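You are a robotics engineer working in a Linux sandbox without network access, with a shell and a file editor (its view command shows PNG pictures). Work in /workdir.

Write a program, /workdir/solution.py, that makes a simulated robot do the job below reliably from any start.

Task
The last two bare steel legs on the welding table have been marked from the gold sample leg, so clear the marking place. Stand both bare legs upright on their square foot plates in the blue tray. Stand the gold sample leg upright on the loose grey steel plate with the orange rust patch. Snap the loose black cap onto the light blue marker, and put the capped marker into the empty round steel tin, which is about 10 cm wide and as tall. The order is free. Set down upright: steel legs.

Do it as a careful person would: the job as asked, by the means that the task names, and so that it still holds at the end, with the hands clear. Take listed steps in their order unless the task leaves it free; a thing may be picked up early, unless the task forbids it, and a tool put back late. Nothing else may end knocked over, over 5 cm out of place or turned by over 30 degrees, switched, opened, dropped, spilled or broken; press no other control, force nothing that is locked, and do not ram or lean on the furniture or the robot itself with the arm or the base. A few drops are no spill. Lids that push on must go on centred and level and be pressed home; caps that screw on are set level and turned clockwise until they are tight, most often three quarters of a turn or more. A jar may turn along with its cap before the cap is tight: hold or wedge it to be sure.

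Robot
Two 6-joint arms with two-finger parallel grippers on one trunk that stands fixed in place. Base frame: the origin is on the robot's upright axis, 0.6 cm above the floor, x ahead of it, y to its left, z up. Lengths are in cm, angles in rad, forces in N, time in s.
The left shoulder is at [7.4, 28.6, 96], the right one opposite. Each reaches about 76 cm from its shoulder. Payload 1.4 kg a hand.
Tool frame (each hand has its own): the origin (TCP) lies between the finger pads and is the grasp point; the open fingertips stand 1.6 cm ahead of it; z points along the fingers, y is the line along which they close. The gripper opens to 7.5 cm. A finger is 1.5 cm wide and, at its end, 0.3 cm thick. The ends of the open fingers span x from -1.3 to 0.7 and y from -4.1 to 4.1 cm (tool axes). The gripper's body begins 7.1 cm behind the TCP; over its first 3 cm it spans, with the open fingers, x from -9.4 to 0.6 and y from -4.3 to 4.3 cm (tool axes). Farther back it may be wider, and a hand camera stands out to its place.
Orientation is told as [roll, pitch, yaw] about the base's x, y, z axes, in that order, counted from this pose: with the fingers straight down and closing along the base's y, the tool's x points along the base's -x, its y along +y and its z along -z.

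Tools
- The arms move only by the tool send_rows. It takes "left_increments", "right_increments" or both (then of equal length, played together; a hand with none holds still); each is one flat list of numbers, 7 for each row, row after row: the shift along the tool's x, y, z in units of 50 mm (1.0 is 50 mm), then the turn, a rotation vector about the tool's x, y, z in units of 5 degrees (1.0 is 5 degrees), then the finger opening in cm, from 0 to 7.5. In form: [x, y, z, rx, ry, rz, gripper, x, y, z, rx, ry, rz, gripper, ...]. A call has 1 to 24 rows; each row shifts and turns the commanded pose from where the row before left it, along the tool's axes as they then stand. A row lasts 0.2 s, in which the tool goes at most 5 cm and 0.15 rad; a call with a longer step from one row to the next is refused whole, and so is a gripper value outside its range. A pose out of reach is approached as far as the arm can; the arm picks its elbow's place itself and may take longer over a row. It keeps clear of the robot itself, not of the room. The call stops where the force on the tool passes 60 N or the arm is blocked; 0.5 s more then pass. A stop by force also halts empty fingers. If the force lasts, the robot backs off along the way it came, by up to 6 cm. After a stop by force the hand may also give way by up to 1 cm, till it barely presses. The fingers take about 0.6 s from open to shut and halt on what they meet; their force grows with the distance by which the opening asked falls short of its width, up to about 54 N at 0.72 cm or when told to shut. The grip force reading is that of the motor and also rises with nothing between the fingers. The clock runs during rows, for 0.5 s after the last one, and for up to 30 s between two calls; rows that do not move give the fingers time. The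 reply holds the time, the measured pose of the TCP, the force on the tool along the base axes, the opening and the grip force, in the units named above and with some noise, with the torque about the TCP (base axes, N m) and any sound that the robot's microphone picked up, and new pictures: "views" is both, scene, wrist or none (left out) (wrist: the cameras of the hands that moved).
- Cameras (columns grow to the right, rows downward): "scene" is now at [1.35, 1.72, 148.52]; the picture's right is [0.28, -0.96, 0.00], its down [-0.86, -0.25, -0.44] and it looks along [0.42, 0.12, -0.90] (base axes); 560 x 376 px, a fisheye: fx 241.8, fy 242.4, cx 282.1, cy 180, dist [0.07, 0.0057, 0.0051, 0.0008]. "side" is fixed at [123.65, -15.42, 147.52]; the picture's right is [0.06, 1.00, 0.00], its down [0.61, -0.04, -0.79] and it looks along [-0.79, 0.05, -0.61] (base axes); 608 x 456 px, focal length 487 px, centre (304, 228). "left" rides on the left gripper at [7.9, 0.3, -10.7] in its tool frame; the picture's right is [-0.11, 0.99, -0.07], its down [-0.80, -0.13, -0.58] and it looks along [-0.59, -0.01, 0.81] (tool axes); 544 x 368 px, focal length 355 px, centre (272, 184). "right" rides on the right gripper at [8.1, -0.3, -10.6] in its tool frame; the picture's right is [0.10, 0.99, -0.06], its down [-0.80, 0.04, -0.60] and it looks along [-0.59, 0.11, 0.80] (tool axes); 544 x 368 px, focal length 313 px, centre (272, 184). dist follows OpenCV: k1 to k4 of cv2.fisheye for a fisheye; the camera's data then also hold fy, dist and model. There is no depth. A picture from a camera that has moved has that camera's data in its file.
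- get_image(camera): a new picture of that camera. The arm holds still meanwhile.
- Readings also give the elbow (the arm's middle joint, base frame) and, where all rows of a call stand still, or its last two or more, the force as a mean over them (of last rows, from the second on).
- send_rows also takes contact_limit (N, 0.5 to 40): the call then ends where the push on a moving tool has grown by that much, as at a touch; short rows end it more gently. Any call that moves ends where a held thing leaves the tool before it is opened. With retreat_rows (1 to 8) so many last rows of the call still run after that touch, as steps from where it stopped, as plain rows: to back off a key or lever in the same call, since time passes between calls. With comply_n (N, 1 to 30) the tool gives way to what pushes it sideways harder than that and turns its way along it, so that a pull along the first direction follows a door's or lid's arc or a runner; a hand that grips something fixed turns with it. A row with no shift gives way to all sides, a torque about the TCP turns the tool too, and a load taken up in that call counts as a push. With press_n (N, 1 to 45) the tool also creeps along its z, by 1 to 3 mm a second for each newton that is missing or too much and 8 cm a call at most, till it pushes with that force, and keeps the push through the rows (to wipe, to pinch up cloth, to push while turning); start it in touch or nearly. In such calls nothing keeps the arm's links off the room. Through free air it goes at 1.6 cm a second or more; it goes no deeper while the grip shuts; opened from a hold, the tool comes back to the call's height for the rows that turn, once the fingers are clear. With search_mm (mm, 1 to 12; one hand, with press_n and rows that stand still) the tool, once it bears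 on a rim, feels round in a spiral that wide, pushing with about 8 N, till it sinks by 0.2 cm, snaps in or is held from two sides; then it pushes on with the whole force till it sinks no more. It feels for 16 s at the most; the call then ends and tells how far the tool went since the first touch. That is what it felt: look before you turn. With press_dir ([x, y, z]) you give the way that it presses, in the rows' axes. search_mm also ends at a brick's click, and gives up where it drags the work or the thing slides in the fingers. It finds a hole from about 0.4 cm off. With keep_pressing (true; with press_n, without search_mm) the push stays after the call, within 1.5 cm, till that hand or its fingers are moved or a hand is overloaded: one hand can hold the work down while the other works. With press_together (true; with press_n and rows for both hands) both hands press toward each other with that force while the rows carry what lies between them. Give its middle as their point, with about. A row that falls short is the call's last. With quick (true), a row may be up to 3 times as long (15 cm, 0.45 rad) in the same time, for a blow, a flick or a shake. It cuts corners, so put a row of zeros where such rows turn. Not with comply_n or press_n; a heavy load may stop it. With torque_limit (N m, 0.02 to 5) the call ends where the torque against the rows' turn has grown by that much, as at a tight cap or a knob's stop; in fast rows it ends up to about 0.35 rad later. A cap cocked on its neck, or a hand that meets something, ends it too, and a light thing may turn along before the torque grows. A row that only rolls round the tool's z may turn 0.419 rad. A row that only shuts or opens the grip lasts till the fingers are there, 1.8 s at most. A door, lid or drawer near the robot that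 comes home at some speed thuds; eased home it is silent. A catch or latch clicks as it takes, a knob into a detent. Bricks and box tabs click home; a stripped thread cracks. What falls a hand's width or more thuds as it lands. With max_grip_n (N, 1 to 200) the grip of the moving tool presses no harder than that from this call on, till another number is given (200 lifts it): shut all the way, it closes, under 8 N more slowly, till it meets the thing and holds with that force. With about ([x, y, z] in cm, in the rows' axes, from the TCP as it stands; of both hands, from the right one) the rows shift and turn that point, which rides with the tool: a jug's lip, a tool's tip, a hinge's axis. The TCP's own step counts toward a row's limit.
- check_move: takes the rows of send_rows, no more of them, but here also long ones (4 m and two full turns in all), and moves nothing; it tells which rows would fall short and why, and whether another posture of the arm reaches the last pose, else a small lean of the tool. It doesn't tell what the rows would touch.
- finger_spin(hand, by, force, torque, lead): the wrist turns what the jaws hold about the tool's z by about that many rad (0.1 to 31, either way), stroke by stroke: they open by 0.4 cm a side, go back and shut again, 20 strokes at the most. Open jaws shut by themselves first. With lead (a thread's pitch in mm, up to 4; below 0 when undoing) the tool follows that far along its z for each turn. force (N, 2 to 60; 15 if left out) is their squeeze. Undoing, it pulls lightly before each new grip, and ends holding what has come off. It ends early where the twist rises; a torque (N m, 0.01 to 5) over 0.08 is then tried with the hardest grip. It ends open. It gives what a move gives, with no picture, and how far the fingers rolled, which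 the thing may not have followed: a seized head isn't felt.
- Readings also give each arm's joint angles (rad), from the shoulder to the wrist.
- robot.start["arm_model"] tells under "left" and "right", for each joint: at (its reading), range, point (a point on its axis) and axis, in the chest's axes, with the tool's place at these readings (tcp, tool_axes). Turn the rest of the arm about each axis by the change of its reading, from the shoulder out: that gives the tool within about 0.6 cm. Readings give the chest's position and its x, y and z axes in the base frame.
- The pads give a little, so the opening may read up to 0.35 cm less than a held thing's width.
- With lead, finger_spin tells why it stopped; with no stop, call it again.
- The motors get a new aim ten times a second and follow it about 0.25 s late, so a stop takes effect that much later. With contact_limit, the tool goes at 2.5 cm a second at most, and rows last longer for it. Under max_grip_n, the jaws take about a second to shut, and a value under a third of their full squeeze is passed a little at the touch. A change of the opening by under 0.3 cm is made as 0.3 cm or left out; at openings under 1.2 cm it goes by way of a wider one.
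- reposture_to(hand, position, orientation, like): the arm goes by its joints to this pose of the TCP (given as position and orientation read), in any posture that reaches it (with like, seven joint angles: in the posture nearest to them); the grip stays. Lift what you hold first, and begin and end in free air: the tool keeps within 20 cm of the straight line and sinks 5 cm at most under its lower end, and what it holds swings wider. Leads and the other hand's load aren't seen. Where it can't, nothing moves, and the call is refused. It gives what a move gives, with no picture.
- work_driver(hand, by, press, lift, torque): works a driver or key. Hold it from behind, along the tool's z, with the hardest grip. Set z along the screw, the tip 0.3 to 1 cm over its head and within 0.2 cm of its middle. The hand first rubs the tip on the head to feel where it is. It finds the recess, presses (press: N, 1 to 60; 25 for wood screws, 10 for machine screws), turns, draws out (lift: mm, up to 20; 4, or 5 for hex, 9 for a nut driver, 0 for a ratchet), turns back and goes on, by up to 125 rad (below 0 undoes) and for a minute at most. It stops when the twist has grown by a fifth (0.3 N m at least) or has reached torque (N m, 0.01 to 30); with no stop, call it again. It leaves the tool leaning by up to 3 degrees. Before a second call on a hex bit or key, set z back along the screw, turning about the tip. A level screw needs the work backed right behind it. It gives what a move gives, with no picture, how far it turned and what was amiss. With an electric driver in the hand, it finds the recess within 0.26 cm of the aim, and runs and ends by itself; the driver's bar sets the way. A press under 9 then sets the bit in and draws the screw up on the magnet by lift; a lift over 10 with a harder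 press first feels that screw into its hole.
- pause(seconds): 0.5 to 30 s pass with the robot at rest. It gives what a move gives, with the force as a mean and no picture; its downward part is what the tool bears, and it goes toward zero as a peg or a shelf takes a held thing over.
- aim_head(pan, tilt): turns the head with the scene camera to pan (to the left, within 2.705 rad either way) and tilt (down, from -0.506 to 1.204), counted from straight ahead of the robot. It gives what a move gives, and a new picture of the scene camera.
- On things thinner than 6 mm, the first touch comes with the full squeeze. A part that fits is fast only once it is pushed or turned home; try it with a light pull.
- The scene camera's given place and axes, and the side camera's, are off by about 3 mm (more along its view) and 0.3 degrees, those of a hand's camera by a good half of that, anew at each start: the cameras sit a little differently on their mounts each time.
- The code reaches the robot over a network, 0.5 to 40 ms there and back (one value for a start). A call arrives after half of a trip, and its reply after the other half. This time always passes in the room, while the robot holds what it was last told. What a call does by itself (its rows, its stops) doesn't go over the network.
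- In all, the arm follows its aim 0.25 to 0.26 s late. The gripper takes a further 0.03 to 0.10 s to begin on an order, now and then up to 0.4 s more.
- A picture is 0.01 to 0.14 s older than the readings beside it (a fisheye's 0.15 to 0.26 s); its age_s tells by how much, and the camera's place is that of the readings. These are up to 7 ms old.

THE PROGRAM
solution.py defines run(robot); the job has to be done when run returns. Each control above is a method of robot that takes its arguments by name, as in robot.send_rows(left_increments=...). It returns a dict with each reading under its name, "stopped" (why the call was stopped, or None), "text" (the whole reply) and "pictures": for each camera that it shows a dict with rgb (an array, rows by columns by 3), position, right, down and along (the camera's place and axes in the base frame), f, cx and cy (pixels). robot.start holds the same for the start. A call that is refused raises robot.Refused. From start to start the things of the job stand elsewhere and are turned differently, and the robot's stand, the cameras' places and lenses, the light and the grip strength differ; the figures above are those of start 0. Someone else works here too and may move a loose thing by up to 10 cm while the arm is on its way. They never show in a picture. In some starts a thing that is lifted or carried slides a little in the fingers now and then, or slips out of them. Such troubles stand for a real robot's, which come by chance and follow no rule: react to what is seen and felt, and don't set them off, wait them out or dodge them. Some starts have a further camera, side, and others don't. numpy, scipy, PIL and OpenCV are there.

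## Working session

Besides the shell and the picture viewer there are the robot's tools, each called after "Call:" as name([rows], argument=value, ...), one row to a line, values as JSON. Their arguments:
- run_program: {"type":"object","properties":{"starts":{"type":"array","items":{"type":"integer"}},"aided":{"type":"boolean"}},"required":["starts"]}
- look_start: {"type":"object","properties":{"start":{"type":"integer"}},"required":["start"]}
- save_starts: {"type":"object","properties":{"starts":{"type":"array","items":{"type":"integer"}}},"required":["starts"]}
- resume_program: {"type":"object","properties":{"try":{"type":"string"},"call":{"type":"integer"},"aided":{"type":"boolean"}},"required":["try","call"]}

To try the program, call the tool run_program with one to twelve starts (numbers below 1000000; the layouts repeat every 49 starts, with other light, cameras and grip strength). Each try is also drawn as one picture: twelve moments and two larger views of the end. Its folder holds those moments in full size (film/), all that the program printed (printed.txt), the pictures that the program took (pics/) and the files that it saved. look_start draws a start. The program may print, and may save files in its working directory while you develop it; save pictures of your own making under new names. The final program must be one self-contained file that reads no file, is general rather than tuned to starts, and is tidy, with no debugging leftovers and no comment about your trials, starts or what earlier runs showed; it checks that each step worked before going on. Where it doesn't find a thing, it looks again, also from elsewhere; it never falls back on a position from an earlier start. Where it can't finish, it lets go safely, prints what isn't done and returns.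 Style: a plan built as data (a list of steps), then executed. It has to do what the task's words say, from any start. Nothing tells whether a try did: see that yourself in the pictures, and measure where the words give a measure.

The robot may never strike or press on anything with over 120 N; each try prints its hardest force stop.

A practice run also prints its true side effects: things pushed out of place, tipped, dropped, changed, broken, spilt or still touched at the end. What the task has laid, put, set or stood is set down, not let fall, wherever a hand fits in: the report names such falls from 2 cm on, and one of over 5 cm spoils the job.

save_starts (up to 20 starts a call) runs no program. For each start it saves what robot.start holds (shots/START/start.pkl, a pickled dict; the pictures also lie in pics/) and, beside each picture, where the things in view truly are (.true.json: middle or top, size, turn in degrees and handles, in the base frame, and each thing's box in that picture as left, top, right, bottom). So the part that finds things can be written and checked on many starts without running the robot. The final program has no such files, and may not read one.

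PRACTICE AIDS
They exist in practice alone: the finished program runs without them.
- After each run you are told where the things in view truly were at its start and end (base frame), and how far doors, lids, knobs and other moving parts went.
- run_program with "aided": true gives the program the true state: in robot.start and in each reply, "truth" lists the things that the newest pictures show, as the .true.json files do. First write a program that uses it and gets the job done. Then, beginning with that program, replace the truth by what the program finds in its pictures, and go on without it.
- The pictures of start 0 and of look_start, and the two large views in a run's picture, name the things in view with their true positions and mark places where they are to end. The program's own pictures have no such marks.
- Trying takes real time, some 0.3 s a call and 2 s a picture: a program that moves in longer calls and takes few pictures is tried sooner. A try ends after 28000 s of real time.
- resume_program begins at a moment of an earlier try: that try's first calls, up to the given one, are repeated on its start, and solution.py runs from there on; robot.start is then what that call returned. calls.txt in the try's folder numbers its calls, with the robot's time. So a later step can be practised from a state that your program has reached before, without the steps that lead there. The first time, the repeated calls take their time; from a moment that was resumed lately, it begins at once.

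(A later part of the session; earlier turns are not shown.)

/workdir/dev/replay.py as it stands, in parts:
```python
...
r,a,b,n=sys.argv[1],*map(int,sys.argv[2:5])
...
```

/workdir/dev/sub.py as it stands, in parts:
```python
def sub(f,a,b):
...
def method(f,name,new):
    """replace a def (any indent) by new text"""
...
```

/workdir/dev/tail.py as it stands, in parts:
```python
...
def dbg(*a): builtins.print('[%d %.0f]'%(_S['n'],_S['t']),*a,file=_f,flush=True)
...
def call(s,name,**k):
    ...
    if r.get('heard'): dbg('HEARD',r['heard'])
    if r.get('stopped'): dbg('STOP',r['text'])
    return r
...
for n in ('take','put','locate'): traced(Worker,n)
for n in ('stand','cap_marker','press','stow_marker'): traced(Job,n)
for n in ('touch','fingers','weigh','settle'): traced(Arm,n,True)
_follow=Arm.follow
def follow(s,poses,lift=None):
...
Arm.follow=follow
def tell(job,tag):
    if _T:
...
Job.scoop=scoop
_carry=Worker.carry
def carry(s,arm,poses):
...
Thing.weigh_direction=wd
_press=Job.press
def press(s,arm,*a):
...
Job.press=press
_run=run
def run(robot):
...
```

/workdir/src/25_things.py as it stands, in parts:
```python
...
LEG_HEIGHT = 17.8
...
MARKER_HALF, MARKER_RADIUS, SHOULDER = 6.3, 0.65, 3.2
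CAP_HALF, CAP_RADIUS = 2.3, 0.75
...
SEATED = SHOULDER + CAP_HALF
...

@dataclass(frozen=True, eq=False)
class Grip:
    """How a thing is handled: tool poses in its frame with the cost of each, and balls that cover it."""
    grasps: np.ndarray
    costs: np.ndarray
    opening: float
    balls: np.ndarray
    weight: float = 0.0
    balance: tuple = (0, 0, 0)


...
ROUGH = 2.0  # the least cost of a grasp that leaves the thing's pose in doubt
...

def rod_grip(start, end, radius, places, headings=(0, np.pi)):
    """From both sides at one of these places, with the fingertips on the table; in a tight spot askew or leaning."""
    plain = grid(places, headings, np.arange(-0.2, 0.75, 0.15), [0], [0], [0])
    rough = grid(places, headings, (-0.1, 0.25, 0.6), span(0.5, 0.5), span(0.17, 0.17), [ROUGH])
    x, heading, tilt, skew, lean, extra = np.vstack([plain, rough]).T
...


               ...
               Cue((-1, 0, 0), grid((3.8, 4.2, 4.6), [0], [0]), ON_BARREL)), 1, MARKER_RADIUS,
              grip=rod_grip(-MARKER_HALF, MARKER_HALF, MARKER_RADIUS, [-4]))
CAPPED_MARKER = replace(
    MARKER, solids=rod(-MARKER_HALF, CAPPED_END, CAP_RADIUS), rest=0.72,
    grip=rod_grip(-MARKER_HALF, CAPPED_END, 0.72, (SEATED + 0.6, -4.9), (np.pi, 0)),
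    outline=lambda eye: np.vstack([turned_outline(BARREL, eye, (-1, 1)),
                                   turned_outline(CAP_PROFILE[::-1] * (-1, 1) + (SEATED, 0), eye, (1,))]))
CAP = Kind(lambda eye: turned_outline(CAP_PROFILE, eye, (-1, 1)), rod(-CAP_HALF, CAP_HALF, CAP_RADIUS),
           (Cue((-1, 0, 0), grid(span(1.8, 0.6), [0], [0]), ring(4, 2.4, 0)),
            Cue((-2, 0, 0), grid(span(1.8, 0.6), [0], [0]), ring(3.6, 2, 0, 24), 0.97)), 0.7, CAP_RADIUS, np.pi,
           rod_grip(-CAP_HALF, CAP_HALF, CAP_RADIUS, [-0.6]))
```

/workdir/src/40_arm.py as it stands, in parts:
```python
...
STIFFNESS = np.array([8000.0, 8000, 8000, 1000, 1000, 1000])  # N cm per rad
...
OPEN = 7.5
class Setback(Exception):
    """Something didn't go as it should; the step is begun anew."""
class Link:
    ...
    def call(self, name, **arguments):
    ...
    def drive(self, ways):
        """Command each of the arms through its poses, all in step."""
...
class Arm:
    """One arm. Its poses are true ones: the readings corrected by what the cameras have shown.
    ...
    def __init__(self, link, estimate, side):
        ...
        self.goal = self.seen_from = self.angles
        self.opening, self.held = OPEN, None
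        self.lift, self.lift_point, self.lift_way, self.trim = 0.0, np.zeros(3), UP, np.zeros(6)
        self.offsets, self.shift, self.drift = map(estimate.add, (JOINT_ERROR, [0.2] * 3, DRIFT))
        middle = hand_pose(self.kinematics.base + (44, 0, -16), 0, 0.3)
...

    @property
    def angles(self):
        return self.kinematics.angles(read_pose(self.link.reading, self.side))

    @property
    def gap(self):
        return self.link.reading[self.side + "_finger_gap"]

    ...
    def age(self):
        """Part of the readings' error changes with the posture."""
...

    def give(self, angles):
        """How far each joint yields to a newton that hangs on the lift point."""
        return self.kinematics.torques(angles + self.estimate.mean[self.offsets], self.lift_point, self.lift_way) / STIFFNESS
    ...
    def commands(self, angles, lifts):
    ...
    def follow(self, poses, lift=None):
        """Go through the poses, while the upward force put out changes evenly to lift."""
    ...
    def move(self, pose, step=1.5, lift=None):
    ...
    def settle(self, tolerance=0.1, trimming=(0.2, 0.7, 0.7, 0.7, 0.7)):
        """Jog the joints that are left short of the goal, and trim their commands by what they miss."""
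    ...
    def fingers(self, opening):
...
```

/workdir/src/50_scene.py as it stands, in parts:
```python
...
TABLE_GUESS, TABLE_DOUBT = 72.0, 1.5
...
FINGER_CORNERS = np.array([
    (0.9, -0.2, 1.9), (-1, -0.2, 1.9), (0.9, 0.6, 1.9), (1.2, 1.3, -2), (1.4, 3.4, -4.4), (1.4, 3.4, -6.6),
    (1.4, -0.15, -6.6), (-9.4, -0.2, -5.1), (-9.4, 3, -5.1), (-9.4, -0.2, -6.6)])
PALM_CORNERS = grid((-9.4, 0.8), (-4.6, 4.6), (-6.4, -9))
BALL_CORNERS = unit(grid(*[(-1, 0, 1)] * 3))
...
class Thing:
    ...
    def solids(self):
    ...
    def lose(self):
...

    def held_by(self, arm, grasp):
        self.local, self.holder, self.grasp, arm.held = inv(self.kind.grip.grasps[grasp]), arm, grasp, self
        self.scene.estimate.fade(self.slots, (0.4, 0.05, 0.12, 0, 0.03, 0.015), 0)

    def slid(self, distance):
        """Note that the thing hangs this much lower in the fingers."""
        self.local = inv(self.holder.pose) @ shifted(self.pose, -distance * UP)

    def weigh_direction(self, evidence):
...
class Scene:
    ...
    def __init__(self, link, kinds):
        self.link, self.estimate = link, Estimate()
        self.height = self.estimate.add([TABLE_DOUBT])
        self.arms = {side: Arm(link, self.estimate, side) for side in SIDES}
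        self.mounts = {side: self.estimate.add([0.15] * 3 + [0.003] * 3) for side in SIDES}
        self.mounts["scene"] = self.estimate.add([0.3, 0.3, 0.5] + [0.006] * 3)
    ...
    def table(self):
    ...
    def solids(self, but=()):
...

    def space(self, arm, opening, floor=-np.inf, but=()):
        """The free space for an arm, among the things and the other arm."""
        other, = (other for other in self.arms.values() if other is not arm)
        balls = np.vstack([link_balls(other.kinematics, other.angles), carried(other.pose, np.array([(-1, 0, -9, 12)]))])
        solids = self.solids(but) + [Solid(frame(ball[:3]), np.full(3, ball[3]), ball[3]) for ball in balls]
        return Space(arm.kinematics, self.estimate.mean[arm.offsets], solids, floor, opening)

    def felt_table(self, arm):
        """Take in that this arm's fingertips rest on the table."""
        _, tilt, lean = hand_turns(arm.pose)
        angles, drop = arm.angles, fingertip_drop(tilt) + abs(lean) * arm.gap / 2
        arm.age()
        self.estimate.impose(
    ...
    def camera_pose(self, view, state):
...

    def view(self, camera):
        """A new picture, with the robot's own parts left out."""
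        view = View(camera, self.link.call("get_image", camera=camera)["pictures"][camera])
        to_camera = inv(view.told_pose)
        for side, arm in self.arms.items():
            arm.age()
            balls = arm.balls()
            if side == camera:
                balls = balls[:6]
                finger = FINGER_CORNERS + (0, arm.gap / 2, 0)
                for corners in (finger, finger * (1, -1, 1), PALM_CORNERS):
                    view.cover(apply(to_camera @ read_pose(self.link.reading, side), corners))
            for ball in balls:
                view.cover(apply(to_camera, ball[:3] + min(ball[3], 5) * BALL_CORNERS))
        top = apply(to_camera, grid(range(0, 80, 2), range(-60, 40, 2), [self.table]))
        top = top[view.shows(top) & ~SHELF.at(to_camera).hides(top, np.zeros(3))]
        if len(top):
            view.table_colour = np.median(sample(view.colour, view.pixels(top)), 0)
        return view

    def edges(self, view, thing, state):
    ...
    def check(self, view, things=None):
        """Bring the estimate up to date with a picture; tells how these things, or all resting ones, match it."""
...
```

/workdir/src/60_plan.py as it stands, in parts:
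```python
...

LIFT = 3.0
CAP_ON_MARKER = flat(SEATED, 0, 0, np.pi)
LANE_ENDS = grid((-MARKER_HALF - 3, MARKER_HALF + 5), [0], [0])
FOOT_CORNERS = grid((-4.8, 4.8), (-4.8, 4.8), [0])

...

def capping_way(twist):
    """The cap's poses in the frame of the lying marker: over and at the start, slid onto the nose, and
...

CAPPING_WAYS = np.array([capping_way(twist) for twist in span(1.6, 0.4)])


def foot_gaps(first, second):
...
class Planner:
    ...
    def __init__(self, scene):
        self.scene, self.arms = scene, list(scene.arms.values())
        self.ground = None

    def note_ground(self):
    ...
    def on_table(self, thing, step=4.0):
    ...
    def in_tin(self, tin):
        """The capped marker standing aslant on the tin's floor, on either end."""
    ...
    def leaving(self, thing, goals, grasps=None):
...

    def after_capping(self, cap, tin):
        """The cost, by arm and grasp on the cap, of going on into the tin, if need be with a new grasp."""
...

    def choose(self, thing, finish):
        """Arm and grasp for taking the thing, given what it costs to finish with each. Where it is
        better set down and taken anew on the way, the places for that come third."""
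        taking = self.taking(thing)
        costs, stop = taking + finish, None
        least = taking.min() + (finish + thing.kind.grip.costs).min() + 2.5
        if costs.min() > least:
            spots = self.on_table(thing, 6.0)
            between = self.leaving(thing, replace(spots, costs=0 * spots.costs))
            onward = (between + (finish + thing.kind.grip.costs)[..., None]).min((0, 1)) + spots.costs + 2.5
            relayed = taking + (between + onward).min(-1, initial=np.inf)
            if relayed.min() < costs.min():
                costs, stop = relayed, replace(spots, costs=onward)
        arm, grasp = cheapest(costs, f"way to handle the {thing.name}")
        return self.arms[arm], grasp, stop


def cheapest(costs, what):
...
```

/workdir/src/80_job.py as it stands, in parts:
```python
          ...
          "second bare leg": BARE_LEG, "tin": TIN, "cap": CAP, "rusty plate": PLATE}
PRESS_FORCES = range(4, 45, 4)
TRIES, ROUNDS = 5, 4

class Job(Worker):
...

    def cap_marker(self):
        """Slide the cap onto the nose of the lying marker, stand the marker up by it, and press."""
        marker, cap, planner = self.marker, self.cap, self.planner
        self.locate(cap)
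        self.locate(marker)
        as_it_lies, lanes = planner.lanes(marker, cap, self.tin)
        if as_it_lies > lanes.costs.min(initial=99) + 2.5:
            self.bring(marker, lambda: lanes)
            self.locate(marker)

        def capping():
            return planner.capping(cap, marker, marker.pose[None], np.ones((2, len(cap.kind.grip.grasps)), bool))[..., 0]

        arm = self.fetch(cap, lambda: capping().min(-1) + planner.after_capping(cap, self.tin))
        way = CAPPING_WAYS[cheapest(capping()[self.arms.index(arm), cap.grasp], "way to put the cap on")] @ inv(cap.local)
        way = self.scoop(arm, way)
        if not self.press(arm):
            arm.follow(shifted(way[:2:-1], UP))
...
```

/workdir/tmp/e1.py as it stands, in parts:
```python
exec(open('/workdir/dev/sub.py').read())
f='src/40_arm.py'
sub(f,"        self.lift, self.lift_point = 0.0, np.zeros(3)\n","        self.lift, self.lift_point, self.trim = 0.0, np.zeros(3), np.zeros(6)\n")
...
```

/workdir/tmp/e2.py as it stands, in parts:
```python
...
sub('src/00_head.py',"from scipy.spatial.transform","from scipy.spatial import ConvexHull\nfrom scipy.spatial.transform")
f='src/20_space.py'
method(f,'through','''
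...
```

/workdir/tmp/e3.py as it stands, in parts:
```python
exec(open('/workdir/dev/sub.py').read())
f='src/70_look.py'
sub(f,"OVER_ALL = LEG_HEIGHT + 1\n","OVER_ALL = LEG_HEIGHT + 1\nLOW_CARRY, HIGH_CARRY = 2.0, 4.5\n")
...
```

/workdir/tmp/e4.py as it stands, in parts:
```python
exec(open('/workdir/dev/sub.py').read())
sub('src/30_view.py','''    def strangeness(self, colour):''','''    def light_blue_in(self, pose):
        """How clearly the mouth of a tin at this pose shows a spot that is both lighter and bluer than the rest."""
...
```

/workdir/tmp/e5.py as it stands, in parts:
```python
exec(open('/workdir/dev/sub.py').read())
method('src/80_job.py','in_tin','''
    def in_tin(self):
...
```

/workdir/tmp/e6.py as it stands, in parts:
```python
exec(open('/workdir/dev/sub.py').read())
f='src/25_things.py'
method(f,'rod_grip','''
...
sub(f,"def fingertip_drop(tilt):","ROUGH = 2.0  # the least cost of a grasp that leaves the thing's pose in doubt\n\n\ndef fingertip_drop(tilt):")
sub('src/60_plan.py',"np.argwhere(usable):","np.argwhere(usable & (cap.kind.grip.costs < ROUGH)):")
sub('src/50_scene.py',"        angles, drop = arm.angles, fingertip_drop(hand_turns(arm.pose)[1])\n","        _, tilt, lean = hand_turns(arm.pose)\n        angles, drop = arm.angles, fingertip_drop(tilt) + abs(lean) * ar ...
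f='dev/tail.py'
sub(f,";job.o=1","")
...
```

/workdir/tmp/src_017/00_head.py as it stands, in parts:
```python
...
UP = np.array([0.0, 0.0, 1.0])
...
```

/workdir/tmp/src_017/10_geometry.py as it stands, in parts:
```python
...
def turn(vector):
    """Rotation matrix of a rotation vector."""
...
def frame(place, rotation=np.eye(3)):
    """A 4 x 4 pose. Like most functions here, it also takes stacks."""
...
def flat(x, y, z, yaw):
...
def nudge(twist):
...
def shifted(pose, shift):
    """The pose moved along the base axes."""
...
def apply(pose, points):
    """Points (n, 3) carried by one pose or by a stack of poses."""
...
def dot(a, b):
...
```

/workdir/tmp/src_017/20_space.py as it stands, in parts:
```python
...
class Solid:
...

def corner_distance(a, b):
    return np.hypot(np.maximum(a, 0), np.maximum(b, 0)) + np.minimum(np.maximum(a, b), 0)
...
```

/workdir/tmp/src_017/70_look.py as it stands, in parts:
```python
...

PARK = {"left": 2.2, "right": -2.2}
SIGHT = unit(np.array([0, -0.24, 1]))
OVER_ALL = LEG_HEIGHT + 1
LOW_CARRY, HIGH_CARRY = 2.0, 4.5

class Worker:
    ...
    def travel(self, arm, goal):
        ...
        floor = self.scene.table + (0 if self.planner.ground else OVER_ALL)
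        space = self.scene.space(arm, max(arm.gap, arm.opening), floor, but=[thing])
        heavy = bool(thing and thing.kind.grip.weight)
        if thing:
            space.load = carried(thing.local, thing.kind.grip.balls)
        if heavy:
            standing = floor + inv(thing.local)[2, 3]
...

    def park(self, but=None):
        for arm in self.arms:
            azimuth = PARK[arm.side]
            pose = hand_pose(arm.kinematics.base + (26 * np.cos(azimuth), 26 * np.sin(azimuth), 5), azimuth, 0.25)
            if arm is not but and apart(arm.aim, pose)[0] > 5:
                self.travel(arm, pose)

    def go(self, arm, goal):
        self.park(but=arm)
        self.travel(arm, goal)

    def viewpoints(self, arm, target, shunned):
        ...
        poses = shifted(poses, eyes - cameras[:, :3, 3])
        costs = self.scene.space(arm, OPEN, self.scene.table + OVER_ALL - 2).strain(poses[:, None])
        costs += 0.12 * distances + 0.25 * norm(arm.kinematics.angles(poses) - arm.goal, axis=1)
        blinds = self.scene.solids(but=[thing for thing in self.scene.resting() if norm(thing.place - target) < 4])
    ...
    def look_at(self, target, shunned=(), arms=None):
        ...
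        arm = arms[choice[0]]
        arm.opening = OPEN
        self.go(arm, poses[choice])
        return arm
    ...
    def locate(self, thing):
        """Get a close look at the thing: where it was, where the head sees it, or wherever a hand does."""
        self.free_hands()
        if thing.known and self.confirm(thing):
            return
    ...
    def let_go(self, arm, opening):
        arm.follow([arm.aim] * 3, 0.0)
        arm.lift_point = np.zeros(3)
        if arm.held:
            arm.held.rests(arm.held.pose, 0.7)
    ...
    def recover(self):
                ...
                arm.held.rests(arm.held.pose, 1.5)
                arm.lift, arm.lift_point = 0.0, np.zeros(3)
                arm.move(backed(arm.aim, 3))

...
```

```bash
cd /workdir && export OPENBLAS_NUM_THREADS=1; cat dev/viz.py; python3 - <<'E'
import cv2,numpy as np
F=[['v090_scene','v092_right','v094_left'],['v184_scene','v186_right','v188_left']]
R=[]
for s,f in zip((0,3),F):
    I=[cv2.imread(f'runs/019_start{s}/{n}.jpg') for n in f]
    I[0]=cv2.resize(I[0][130:314,140:412],(544,368),interpolation=cv2.INTER_CUBIC)
    R.append(np.hstack([cv2.resize(i,(544,368)) for i in I]))
cv2.imwrite('tmp/m.jpg',np.vstack(R))
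E
```

```text
import cv2,numpy as np,glob,sys
def montage(ims,cols,out,scale=1,labels=None):
    h=max(i.shape[0] for i in ims);w=max(i.shape[1] for i in ims)
    rows=(len(ims)+cols-1)//cols
    M=np.zeros((rows*h,cols*w,3),np.uint8)
    for k,i in enumerate(ims):
        if i.ndim==2: i=cv2.cvtColor(i,cv2.COLOR_GRAY2BGR)
        y,x=k//cols*h,k%cols*w
        M[y:y+i.shape[0],x:x+i.shape[1]]=i
    if scale!=1: M=cv2.resize(M,None,fx=scale,fy=scale,interpolation=cv2.INTER_AREA if scale<1 else cv2.INTER_CUBIC)
    if labels:
        for k,l in enumerate(labels):
            p=(int(k%cols*w*scale)+3,int(k//cols*h*scale)+13)
            cv2.putText(M,str(l),p,0,.45,(0,0,0),3);cv2.putText(M,str(l),p,0,.45,(0,255,255),1)
    cv2.imwrite(out,M,[cv2.IMWRITE_JPEG_QUALITY,93])
if __name__=='__main__':
    fs=sys.argv[3:]
    montage([cv2.imread(f) for f in fs],int(sys.argv[1]),'/workdir/tmp/m.jpg',float(sys.argv[2]),[f.split('/')[-1][:-4] for f in fs])
```

View /workdir/tmp/m.jpg

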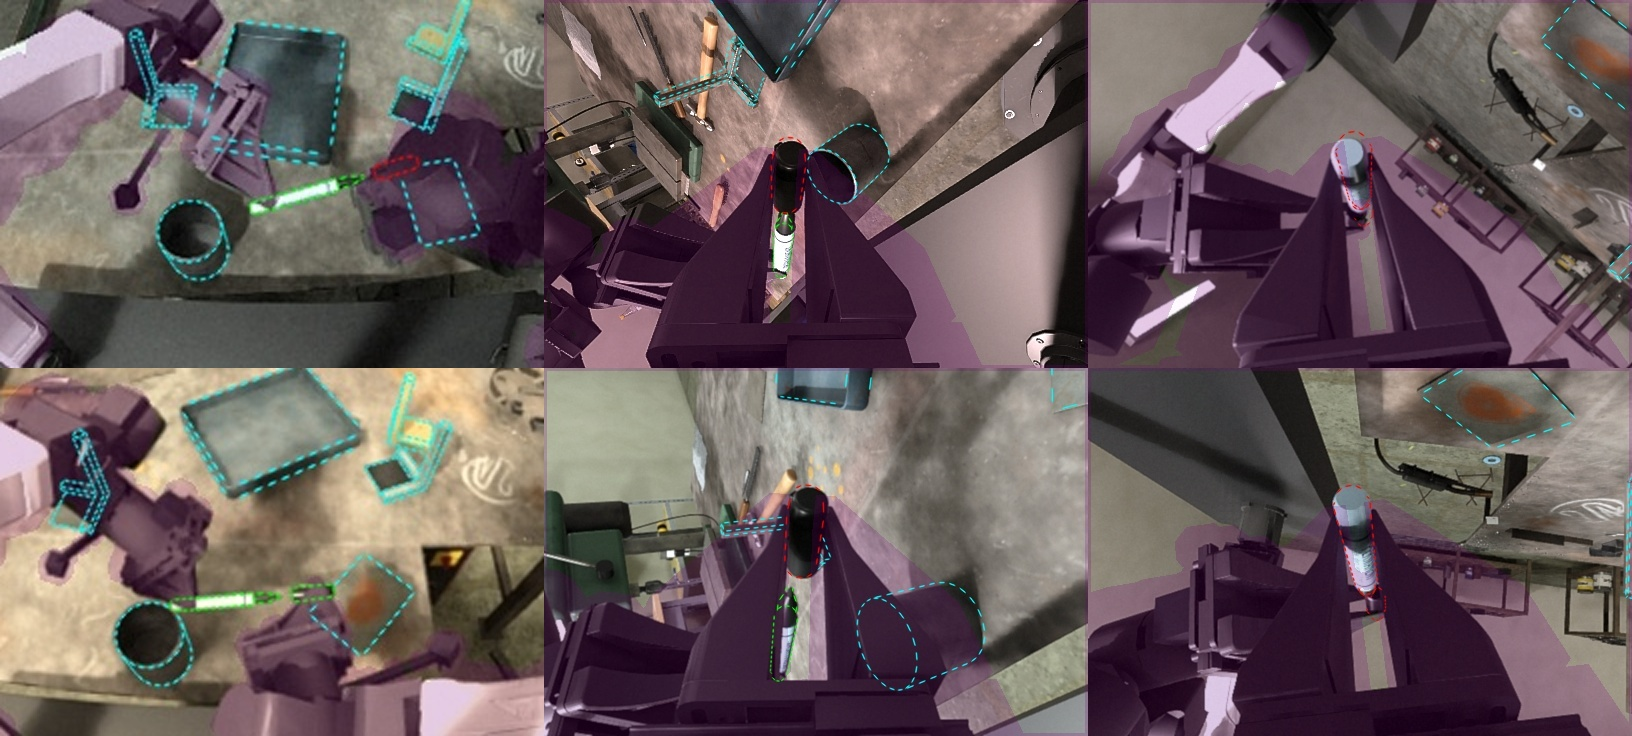

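```bash
cd /workdir && export OPENBLAS_NUM_THREADS=1; python3 - <<'E'
import cv2,numpy as np,pickle
R=[]
for s,(a,b) in zip((0,3),((90,92),(184,186))):
    L=pickle.load(open(f'runs/019_start{s}/log.pkl','rb'));L=L[1:]
    A=np.uint8(L[a][2]['pictures']['scene']['rgb'])[...,::-1];B=np.uint8(L[b][2]['pictures']['right']['rgb'])[...,::-1]
    R.append(np.hstack([cv2.resize(A[185:285,215:375],None,fx=4,fy=4,interpolation=cv2.INTER_CUBIC),cv2.resize(B[110:310,170:350],None,fx=2,fy=2,interpolation=cv2.INTER_CUBIC)]))
cv2.imwrite('tmp/m.jpg',np.vstack(R))
E
```

```text
(no output)
```

View /workdir/tmp/m.jpg

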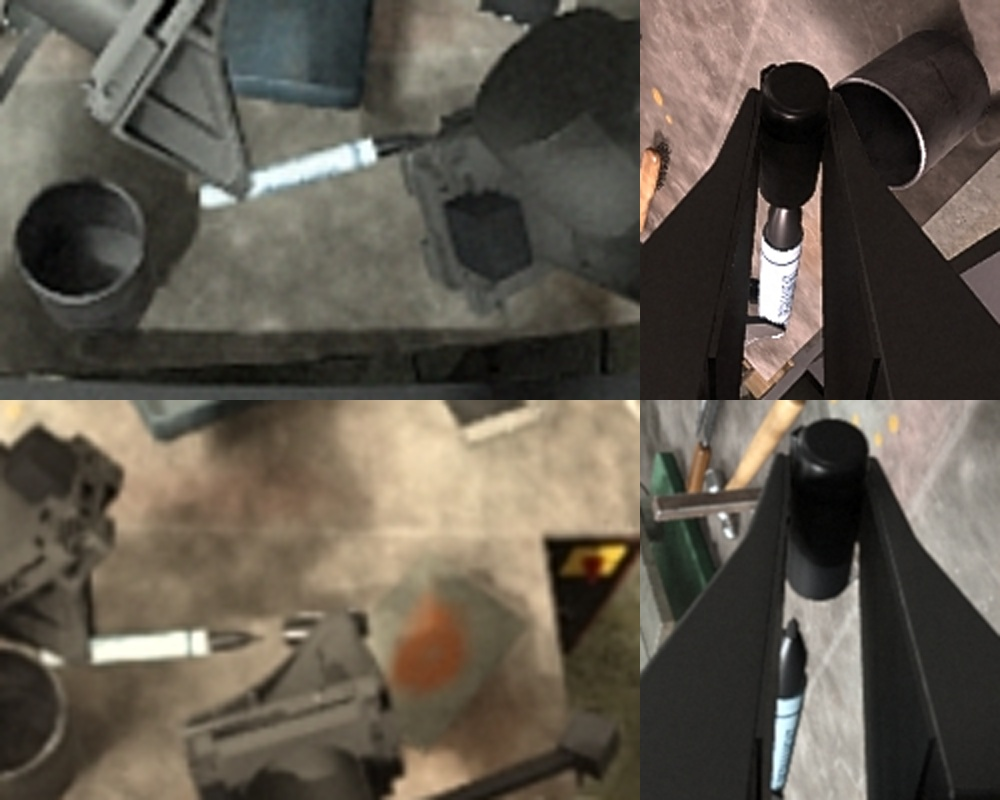

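```bash
cd /workdir && cat > tmp/ed.py <<'E'
exec(open('/workdir/dev/sub.py').read())
import re
# space
S='src/20_space.py'
sub(S,'''def corner_distance(a, b):''','''@dataclass
class Cluster:
    """Balls (x, y, z, radius) as one solid."""
    balls: np.ndarray

    def distance(self, points):
        return (norm(points[..., None, :] - self.balls[:, :3], axis=-1) - self.balls[:, 3]).min(-1)


def corner_distance(a, b):''')
T='src/25_things.py'
sub(T,'MARKER_RADIUS, [-4]))','MARKER_RADIUS, (-4.5, -1)))')
sub(T,'(SEATED + 0.6, -4.9), (np.pi, 0))','(-4.5, -1, SEATED + 0.9))')
sub(T,'CAP_RADIUS, [-0.6]))','CAP_RADIUS, [-0.9]))')
sub(T,'def rod_grip(start, end, radius, places, headings=(0, np.pi)):','def rod_grip(start, end, radius, places):')
sub(T,'plain = grid(places, headings,','plain = grid(places, (0, np.pi),')
sub(T,'rough = grid(places, headings,','rough = grid(places, (0, np.pi),')
V='src/30_view.py'
method(V,'cover','''
    def mark(self, corners, free=0):
        """Leave out the part of the picture that a convex piece fills, or take it in again."""
        if corners[:, 2].min() > 1:
            hull = cv2.convexHull(self.pixels(corners).round().astype(np.int32))
            cv2.fillConvexPoly(self.free, hull, free)
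''')
A='src/40_arm.py'
sub(A,'''        self.opening, self.held = OPEN, None
        self.lift, self.lift_point, self.lift_way, self.trim = 0.0, np.zeros(3), UP, np.zeros(6)
''','''        self.opening, self.held, self.trim = OPEN, None, np.zeros(6)
        self.unload()
''')
sub(A,'''    def give(self, angles):
        """How far each joint yields to a newton that hangs on the lift point."""''','''    def unload(self):
        """The arm puts out the force lift at the lift point of its tool, along the lift way."""
        self.lift, self.lift_point, self.lift_way = 0.0, np.zeros(3), UP

    def give(self, angles):
        """How far each joint yields for a newton put out."""''')
method(A,'balls','''
    def balls(self, hand):
        return np.vstack([link_balls(self.kinematics, self.angles), carried(self.pose, hand)])
''')
C='src/50_scene.py'
method(C,'space','''
    def space(self, arm, opening, floor=-np.inf, but=()):
        """The free space for an arm among the things."""
        return Space(arm.kinematics, self.estimate.mean[arm.offsets], self.solids(but), floor, opening)

    def space_now(self, arm, floor):
        """The free space for an arm as it is, with what it holds."""
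        space = self.space(arm, max(arm.gap, arm.opening), floor, but=[arm.held])
        if arm.held:
            space.load = carried(arm.held.local, arm.held.kind.grip.balls)
        return space
''')
method(C,'view','''
    def view(self, camera):
        """A new picture, with the robot's own parts left out."""
        view = View(camera, self.link.call("get_image", camera=camera)["pictures"][camera])
        to_camera = inv(self.camera_pose(view, self.estimate.mean))
        for side, arm in self.arms.items():
            arm.age()
            finger = FINGER_CORNERS + (0, arm.gap / 2, 0)
            for corners in (finger, finger * (1, -1, 1), PALM_CORNERS):
                view.mark(apply(to_camera @ arm.pose, corners))
            for ball in arm.balls(PALM_BALLS)[:6 if side == camera else None]:
                view.mark(apply(to_camera, ball[:3] + min(ball[3], 5) * BALL_CORNERS))
            if side == camera and arm.held and arm.held.kind is CAP:
                view.mark(apply(to_camera @ arm.held.pose, grid((-2.8, 2.8), (-1.1, 1.1), (-0.8, 0.8))), free=1)
        top = apply(to_camera, grid(range(0, 80, 2), range(-60, 40, 2), [self.table]))
        top = top[view.shows(top) & ~SHELF.at(to_camera).hides(top, np.zeros(3))]
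        if len(top):
            view.table_colour = np.median(sample(view.colour, view.pixels(top)), 0)
        return view
''')
method(C,'held_by','''
    def held_by(self, arm, grasp):
        """Note that the arm holds the thing by this pose of the tool in the thing's frame."""
        self.lose()
        self.local, self.holder, arm.held = inv(grasp), arm, self
        self.grasp = norm(self.kind.grip.grasps - grasp, axis=(1, 2)).argmin()
        self.scene.estimate.fade(self.slots, (0.4, 0.05, 0.12, 0, 0.03, 0.015), 0)
''')
sub(C,'''    @property
    def pose(self):
        return self.pose_in''','''    @property
    def heavy(self):
        return self.kind.grip.weight > 0

    @property
    def pose(self):
        return self.pose_in''')
P='src/60_plan.py'
for n in ('capping_way','capping','after_capping','lanes'): method(P,n,'')
sub(P,'''
CAPPING_WAYS = np.array([capping_way(twist) for twist in span(1.6, 0.4)])
''','''@dataclass
class Choice:
    """A way to take a thing; with a stop, it is set down at one of those places and taken anew."""
    cost: float
    thing: Thing
    arm: Arm
    grasp: np.ndarray
    stop: Goals = None
''')
sub(P,'LANE_ENDS = grid((-MARKER_HALF - 3, MARKER_HALF + 5), [0], [0])\n','HARDEST_PRESS = 40\n')
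method(P,'meeting','''
    def capping(self, marker, cap):
        """For each way to share out marker and cap between the arms, what each grasp costs:
        they are held square, near the back, with the hands leaning away from each other."""
        costs = []
        for thing, back, least_tilt in ((marker, -3, 0.0), (cap, 0, 0.2)):
            grip = thing.kind.grip
            heading, tilt, _ = hand_turns(grip.grasps)
            fit = (abs(heading) < 0.1) & (grip.costs < ROUGH) & (grip.grasps[:, 0, 3] < back)
            costs.append(np.where(fit, 0.5 * pinch(tilt, least_tilt, 0.5), np.inf))
        only = np.where(np.eye(2), 0, np.inf)[..., None]
        return [(costs[0] + first, costs[1] + second) for first, second in (only, only[::-1])]

    def meeting(self, marker, cap):
        """Poses, high over all things, in which the two hands hold the cap seated on the marker.
        The hands stand off to either side of the head's line of sight, and so clear of each other."""
        x, y, z, yaw, slope = grid((28, 34, 40), span(12, 6), (7, 13), span(0.6, 0.2), span(0.4, 0.2)).T
        yaw = yaw - np.sign(marker.holder.kinematics.base[1]) * np.pi / 2
        axes = flat(x, y, self.scene.table + OVER_ALL + z, yaw) @ nudge(np.outer(slope, (0, 0, 0, 0, 1, 0)))
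        _, beside, above = apply(inv(axes), [self.scene.head])[:, 0].T
        rolls = np.outer((-1, 1), np.arange(0.7, 1.55, 0.1)).reshape(-1, 1)
        poses = axes @ nudge((rolls - np.arctan2(beside, above))[..., None] * (0, 0, 0, 1, 0, 0))
        tools, costs = [], []
        for thing, seats in ((marker, poses), (cap, poses @ CAP_ON_MARKER)):
            arm, seats = thing.holder, seats.reshape(-1, 4, 4)
            space = self.scene.space(arm, OPEN, self.scene.table + OVER_ALL, but=[marker, cap])
            ways = np.stack([seats, seats @ frame((-6, 0, 0))], 1) @ inv(thing.local)
            angles = arm.kinematics.angles(ways[:, 0])
            give = HARDEST_PRESS * arm.kinematics.torques(angles, thing.local[:3, 3], seats[:, :3, 0]) / STIFFNESS
            strain = space.strain(ways) + pinch(space.margin(angles + give), 0.0, 0.1) + 6 * abs(give).max(1)
            tools.append(ways[:, 0].reshape(poses.shape))
            costs.append(strain.reshape(len(rolls), -1))
        sights = apply(axes, [(SEATED, 0, 0)])[:, 0] - self.scene.head
        behind = self.scene.head + sights * (self.scene.table - self.scene.head[2]) / sights[:, 2:]
        backdrop = np.any([solid.hides(behind, self.scene.head) for solid in self.scene.solids(but=[marker, cap])], 0)
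        costs = ((costs[0] + 1.5 * backdrop + self.chance.uniform(0, 0.6, len(axes)))[:, None]
                 + costs[1] + 0.5 * pinch(abs(rolls), 0.6, 1.3) + np.where(rolls * rolls.T < 0, 0, np.inf)[..., None])
        first, second, axis = cheapest(costs, "place for the hands to meet")
        return tools[0][first, axis], tools[1][second, axis]
''')
method(P,'choose','''
    def choose(self, thing, finish):
        """The best way to take the thing, given what it costs to finish with each arm and grasp."""
        taking = self.taking(thing)
        costs, stop = taking + finish, None
        least = taking.min() + (finish + thing.kind.grip.costs).min() + 2.5
        if costs.min() > least:
            spots = self.on_table(thing, 6.0 if thing.heavy else 4.0)
            between = self.leaving(thing, replace(spots, costs=0 * spots.costs))
            onward = (between + (finish + thing.kind.grip.costs)[..., None]).min((0, 1)) + spots.costs + 2.5
            relayed = taking + (between + onward).min(-1, initial=np.inf)
            if relayed.min() < costs.min():
                costs, stop = relayed, replace(spots, costs=onward)
        arm, grasp = np.unravel_index(costs.argmin(), costs.shape)
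        return Choice(costs.min(), thing, self.arms[arm], thing.kind.grip.grasps[grasp], stop)
''')
sub(P,"        self.ground = None\n","        self.ground, self.chance = None, np.random.default_rng(0)\n")
sub(P,"LIFT = 3.0\n","LIFT = 3.0\nOVER_ALL = LEG_HEIGHT + 1\n")
sub(C,"        self.height = self.estimate.add([TABLE_DOUBT])\n","        self.height = self.estimate.add([TABLE_DOUBT])\n        self.head = np.array(link.reading[\"pictures\"][\"scene\"][\"position\"])\n")
L='src/70_look.py'
sub(L,"OVER_ALL = LEG_HEIGHT + 1\n","")
sub(L,'PARK = {"left": 2.2, "right": -2.2}\n','')
sub(L,'''        space = self.scene.space(arm, max(arm.gap, arm.opening), floor, but=[thing])
        heavy = bool(thing and thing.kind.grip.weight)
        if thing:
            space.load = carried(thing.local, thing.kind.grip.balls)
''','''        space, heavy = self.scene.space_now(arm, floor), bool(thing and thing.heavy)
        space.solids += [Cluster(other.balls(hand_balls(other.gap))) for other in self.arms if other is not arm]
''')
method(L,'park','''
    def park(self, but=None):
        """Take the hands out of the way; one that holds a thing stays over the table."""
        for arm in self.arms:
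            reach, azimuth = (33, 0.75) if arm.held else (26, 2.2)
            base = flat(*arm.kinematics.base, np.sign(arm.kinematics.base[1]) * azimuth)
            pose = base @ hand_pose((reach, 0, 5), 0, 0.25)
            if arm is not but and apart(arm.aim, pose)[0] > 5:
                self.travel(arm, pose)
''')
sub(L,'''        costs = self.scene.space(arm, OPEN, self.scene.table + OVER_ALL - 2).strain(poses[:, None])
''','''        costs = self.scene.space_now(arm, self.scene.table + OVER_ALL - 2).strain(poses[:, None]) + 3 * bool(arm.held)
''')
sub(L,"        arm.opening = OPEN\n","        arm.opening = 0 if arm.held else OPEN\n")
sub(L,'''        self.free_hands()
        if thing.known and self.confirm(thing):''','''        self.free_hands(but=[arm.held for arm in self.arms if arm.held and not arm.held.heavy])
        if thing.known and self.confirm(thing):''')
s=open('/workdir/'+L).read().replace('grip.grasps[grasp]','grasp');open('/workdir/'+L,'w').write(s)
sub(L,"        arm.lift_point = np.zeros(3)\n","        arm.unload()\n")
sub(L,"                arm.lift, arm.lift_point = 0.0, np.zeros(3)\n","                arm.unload()\n")
method(L,'free_hands','''
    def free_hands(self, but=()):
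        for arm in self.arms:
            if arm.held and arm.held not in but:
                self.put(arm, self.planner.on_table(arm.held))
''')
method(L,'fetch','''
    def fetch(self, things, finishes):
        """Get the things into the hands, with grasps that suit what is to come. For each way to go on,
        finishes tells what it costs with each thing, by arm and grasp."""
        self.free_hands(but=things)
        for thing in things:
            thing.sure = False
        for _ in range(4 * len(things)):
            for thing in things:
                if not (thing.holder or thing.sure):
                    self.locate(thing)
            ways = [list(map(self.planner.choose, things, tables)) for tables in finishes()]
            best, = cheapest(np.array([sum(choice.cost for choice in way) for way in ways]), "fitting grasp")
            due = [choice for choice in ways[best] if choice.stop or not choice.thing.holder]
            if not due:
                return
            choice = min(due, key=lambda choice: not choice.stop)
            if choice.arm.held is not choice.thing:
                self.free_hands(but=[thing for thing in things if thing is not choice.arm.held])
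                self.take(choice.arm, choice.thing, choice.grasp)
            if choice.stop:
                self.put(choice.arm, choice.stop)
            elif len(due) == 1:
                return
        raise Setback("no fitting grasp was got")
''')
method(L,'bring','''
    def bring(self, thing, goals, support):
        """Put the thing at one of the goals on the support; these are worked out anew as the scene changes."""
        if not (support.sure and thing.holder and thing.heavy):
            self.locate(support)
        self.fetch([thing], lambda: [[self.planner.leaving(thing, goals()).min(-1, initial=np.inf)]])
        self.put(thing.holder, goals(), support)
''')
J='src/80_job.py'
sub(J,'PRESS_FORCES = range(4, 45, 4)\n','')
for n in ('scoop','press'): method(J,n,'')
method(J,'cap_marker','''
    def cap_marker(self):
        """Join marker and cap between the two hands; the hand that gets to the tin better keeps them."""
        marker, cap, planner = self.marker, self.cap, self.planner
        self.fetch([marker, cap], lambda: planner.capping(marker, cap))
        for thing, tool in zip((marker, cap), planner.meeting(marker, cap)):
            self.travel(thing.holder, tool @ thing.local @ frame((-3, 0, 0)) @ inv(thing.local))
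        Joint(self.scene, marker, cap).make()
        grasps = {marker.holder: inv(marker.local), cap.holder: CAP_ON_MARKER @ inv(cap.local)}
        cap.lose()
        marker.kind = CAPPED_MARKER
        goals = planner.in_tin(self.tin)
        keeper, other = sorted(grasps, key=lambda arm: planner.strain(arm, marker, grasps[arm][None], goals).min())
        marker.held_by(keeper, grasps[keeper])
        other.fingers(5)
        other.move(other.aim @ frame(-5 * UP))
''')
open('/workdir/src/75_joint.py','w').write('''

# ---------------------------------------------------------------- putting the cap on

TIP_AT_MOUTH = MARKER_HALF + CAP_HALF
SHOWINGS = [(2.5, 4, -3), (2.5, -4, -3), (2.5, 0, 0), (1.5, 0, 0)]  # the marker's tip, from the cap's mouth


class Joint:
    """Marker and cap, each in one hand and facing each other."""

    def __init__(self, scene, marker, cap):
        self.scene, self.marker, self.cap, self.arm = scene, marker, cap, marker.holder

    @property
    def distance(self):
        return dot(self.cap.place - self.marker.place, self.marker.pose[:3, 0])

    def lined_up(self, tip):
        """The pose of the marker's hand that sets it parallel to the cap, with its tip here from the mouth."""
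        marker, cap = self.marker.pose, self.cap.pose
        rotation = turn(np.cross(cap[:3, 0], marker[:3, 0])) @ marker[:3, :3]
        return frame(apply(cap, [np.add(tip, (TIP_AT_MOUTH, 0, 0))])[0], rotation) @ inv(marker) @ self.arm.pose

    def line_up(self):
        """Show the marker to the cameras on both sides of the cap and before it."""
        for tip in SHOWINGS:
            self.arm.move(self.lined_up(tip), 0.6)
            self.arm.settle(0.2)
            seen = False
            for camera in ("scene", self.cap.holder.side):
                view = self.scene.view(camera)
                self.scene.check(view)
                seen |= self.scene.check(view, [self.marker, self.cap])[self.marker].good
        if not seen:
            raise Setback("the marker isn't seen before the cap")
        self.arm.move(self.lined_up((0.7, 0, 0)), 0.3)
        self.arm.settle(0.07)

    def insert(self):
        """Push the nose lightly into the cap, and wag it till it is in."""
        home, axes = self.lined_up((SEATED - TIP_AT_MOUTH - 1.3, 0, 0)), self.cap.pose[:3, :3]
        self.arm.move(home, 0.3)
        for stroke in range(12):
            if self.distance < SEATED - 0.6:
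                break
            if self.distance < SEATED + 0.8:
                return
            swing = axes @ (0, np.cos(1.2 * stroke), np.sin(1.2 * stroke)) * (0.5 + 0.06 * stroke)
            self.arm.follow(shifted(home, np.outer(np.sin(np.linspace(0, 2 * np.pi, 20)), swing)))
        raise Setback("the marker's nose didn't find into the cap")

    def squeeze(self, force):
        """Have both hands push toward each other with this force."""
        count, arms = int(abs(force - self.arm.lift)) + 3, (self.arm, self.cap.holder)
        forces = np.linspace(self.arm.lift, force, count)
        self.scene.link.drive({arm: arm.commands([arm.goal] * count, forces) for arm in arms})
        for arm in arms:
            arm.lift = force

    def press(self):
        """Press till the cap snaps on, and try it with a light pull."""
        link = self.scene.link
        link.sounds = ""
        for thing in (self.marker, self.cap):
            arm = thing.holder
            arm.goal, arm.lift_point, arm.lift_way = arm.angles, thing.local[:3, 3], thing.pose[:3, 0]
        while "snap" not in link.sounds and self.arm.lift < HARDEST_PRESS:
            self.squeeze(self.arm.lift + 2.5)
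            if self.distance < SEATED - 0.7 - 0.04 * self.arm.lift:
                break
        self.squeeze(0)
        before = self.distance
        self.squeeze(-2)
        holds = self.distance < before + 0.7
        self.squeeze(0)
        if not (holds and "snap" in link.sounds):
            raise Setback("the cap didn't snap on")

    def make(self):
        self.line_up()
        drawn_back = self.lined_up((3, 0, 0))
        try:
            self.insert()
            self.press()
        except Setback:
            self.unload()
            self.arm.move(drawn_back, 0.5)
            raise
        self.unload()

    def unload(self):
        for thing in (self.marker, self.cap):
            thing.holder.unload()
''')
D='dev/tail.py'
s=open('/workdir/'+D).read()
a=s.index('def tell(job,tag)');b=s.index('_carry=Worker.carry')
s=s[:a]+'''def tell(J,tag,pic=True):
    if not _T: return dbg('    est',tag,'%.2f'%J.distance)
    if pic: J.scene.link.call('get_image',camera='scene')
    a,b=_T['marker'],_T['marker cap'];R=J.cap.pose[:3,:3];t=np.subtract(a['centre'],b['centre'])@R;e=(J.marker.place-J.cap.place)@R
    dbg('    TRUE',tag,t,'est-true',e-t,'' if a['n']==b['n']==_S['n'] else 'STALE')
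def told(name):
    f=getattr(Joint,name)
    def g(s):
        n=_S['n']
        try: return f(s)
        finally: tell(s,name+' %d'%(_S['n']-n))
    setattr(Joint,name,g)
for n in ('line_up','insert','press'): told(n)
_sq=Joint.squeeze
def sq(s,f): _sq(s,f);dbg('      squeeze',f,'%.2f'%s.distance,*[(1000*(x.angles-x.goal)).round() for x in (s.arm,s.cap.holder)])
Joint.squeeze=sq
'''+s[b:]
a=s.index('_press=Job.press');b=s.index('_run=run');s=s[:a]+s[b:]
a=s.index('_follow=Arm.follow');b=s.index('def tell');s=s[:a]+s[b:]
s=s.replace("('stand','cap_marker','press','stow_marker')","('stand','cap_marker','stow_marker')").replace("if r.get('stopped'): dbg('STOP',r['text'])","if r.get('stopped'): dbg('STOP',r['stopped'])")
open('/workdir/'+D,'w').write(s)
E
python3 tmp/ed.py; cat dev/t_plan.py; cat dev/replay.py
```

```text
exec(open('/workdir/dev/load.py').read())
from multiprocessing import Pool
def one(s):
    T={t['name']:tpose(t) for t in truth(s).values() if t['name'] in NAMES}
    for r in runs('0*'):
        if int(r.split('start')[-1].split('_')[0])%49==s and os.path.exists(r+'/log.pkl') and len(T)<8:
            for n,k,x in log(r):
                for t in x.get('truth') or []:
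                    if t['name'] in NAMES: T.setdefault(t['name'],tpose(t))
    if len(T)<8: return '%d missing %s'%(s,set(NAMES)-set(T))
    sc=Scene(Fake(start(s)),NAMES);sc.estimate.mean[0]=T['quench tin'][2,3]-72;t0=time.time()
    for sd,a in sc.arms.items():
        az=PARK[sd];P=hand_pose(a.kinematics.base+(27*np.cos(az),27*np.sin(az),5),az,.25)
        sc.link.reading[sd+'_position']=P[:3,3];sc.link.reading[sd+'_orientation']=Rotation.from_matrix(P[:3,:3]@FINGERS_DOWN).as_euler('xyz')
    for n,t in sc.things.items(): t.rests(T[n],.1);t.sure=True
    pl=Planner(sc);pl.note_ground();o='%2d'%s
    tray,tin,gold,plate,fresh,marked,marker,cap=sc.things.values()
    def move(t,G,fin=None):
        o=''
        for i in range(3):
            f=pl.leaving(t,G).min(-1,initial=np.inf);tk=pl.taking(t)
            a,g,stop=pl.choose(t,f);GG=stop or G
            gi=g;g=t.kind.grip.grasps[g];c=pl.strain(a,t,g[None],GG)[0];i=c.argmin()
            t.rests(GG.poses[i],.1);o+=' %s t%.1f %.1f>%.1f'%(a.side[0],hand_turns(g)[1],tk[pl.arms.index(a),gi],c[i])
            if not stop: return o
        return o+' LOOP'
    def lane():
        c0,G=pl.lanes(marker,cap,tin);o=' %.1f/%.1f'%(c0,G.costs.min(initial=99))
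        if c0>G.costs.min(initial=99)+2.5: o+=move(marker,G)
        for i in range(3):
            C=pl.capping(cap,marker,marker.pose[None],np.ones((2,len(CAP.grip.grasps)),bool))[...,0];fin=pl.after_capping(cap,tin);tk=pl.taking(cap)
            try: a,g,stop=pl.choose(cap,C.min(-1)+fin)
            except Setback: return o+' FAIL cap %.1f %.1f at %s'%(tk.min(),C.min(),cap.place)
            if not stop: break
            cap.rests(stop.poses[pl.strain(a,cap,CAP.grip.grasps[g][None],stop)[0].argmin()],.1);o+=' RELAY%.1f'%tk[pl.arms.index(a),g]
        a=pl.arms.index(a)
        return o+' w%d'%(C[a,g].argmin()-4)+' cap %s h%.0f t%.1f %.1f %.1f %.1f'%('lr'[a],*hand_turns(CAP.grip.grasps[g])[:2],tk[a,g],C[a,g].min(),fin[a,g])
    for f in (lambda:move(fresh,pl.sharing_tray(fresh,tray,marked)),lambda:move(marked,pl.in_tray(marked,tray)),lane,lambda:(marker.lose(),cap.lose(),move(gold,pl.on_plate(gold,plate)))[2]):
        try: o+=' |'+f()
        except Setback as e: o+=' | FAIL '+str(e)[12:]
    return o+' %ds'%(time.time()-t0)
for o in Pool(2).imap(one,[int(a) for a in sys.argv[1:]] or range(49)): print(o,flush=True)
exec(open('/workdir/dev/load.py').read())
r,a,b,n=sys.argv[1],*map(int,sys.argv[2:5])
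L=log('runs/'+r);C=[]
for i in range(a+1,b+1):
    if L[i][0]=='send_rows':
        (k,v),=L[i][1].items();print(i,len(v)//7)
        C+=[(i,{k:v[j:j+7*n]}) for j in range(0,len(v),7*n)]
open('solution.py','w').write('''
import numpy as np
C=%r
def run(robot):
    for i,k in C:
        x=robot.send_rows(**k,views='both');T={t['name']:t for t in x['truth']}
        a,b=T.get('marker'),T.get('marker cap')
        print(i,x[list(k)[0][:-10]+'position'],a and (a['centre'],a['tilt'],a['yaw']),b and (b['centre'],b['tilt'],b['yaw']),a and b and round(float(np.linalg.norm(np.subtract(a['centre'],b['centre']))),1))
'''%C)
```

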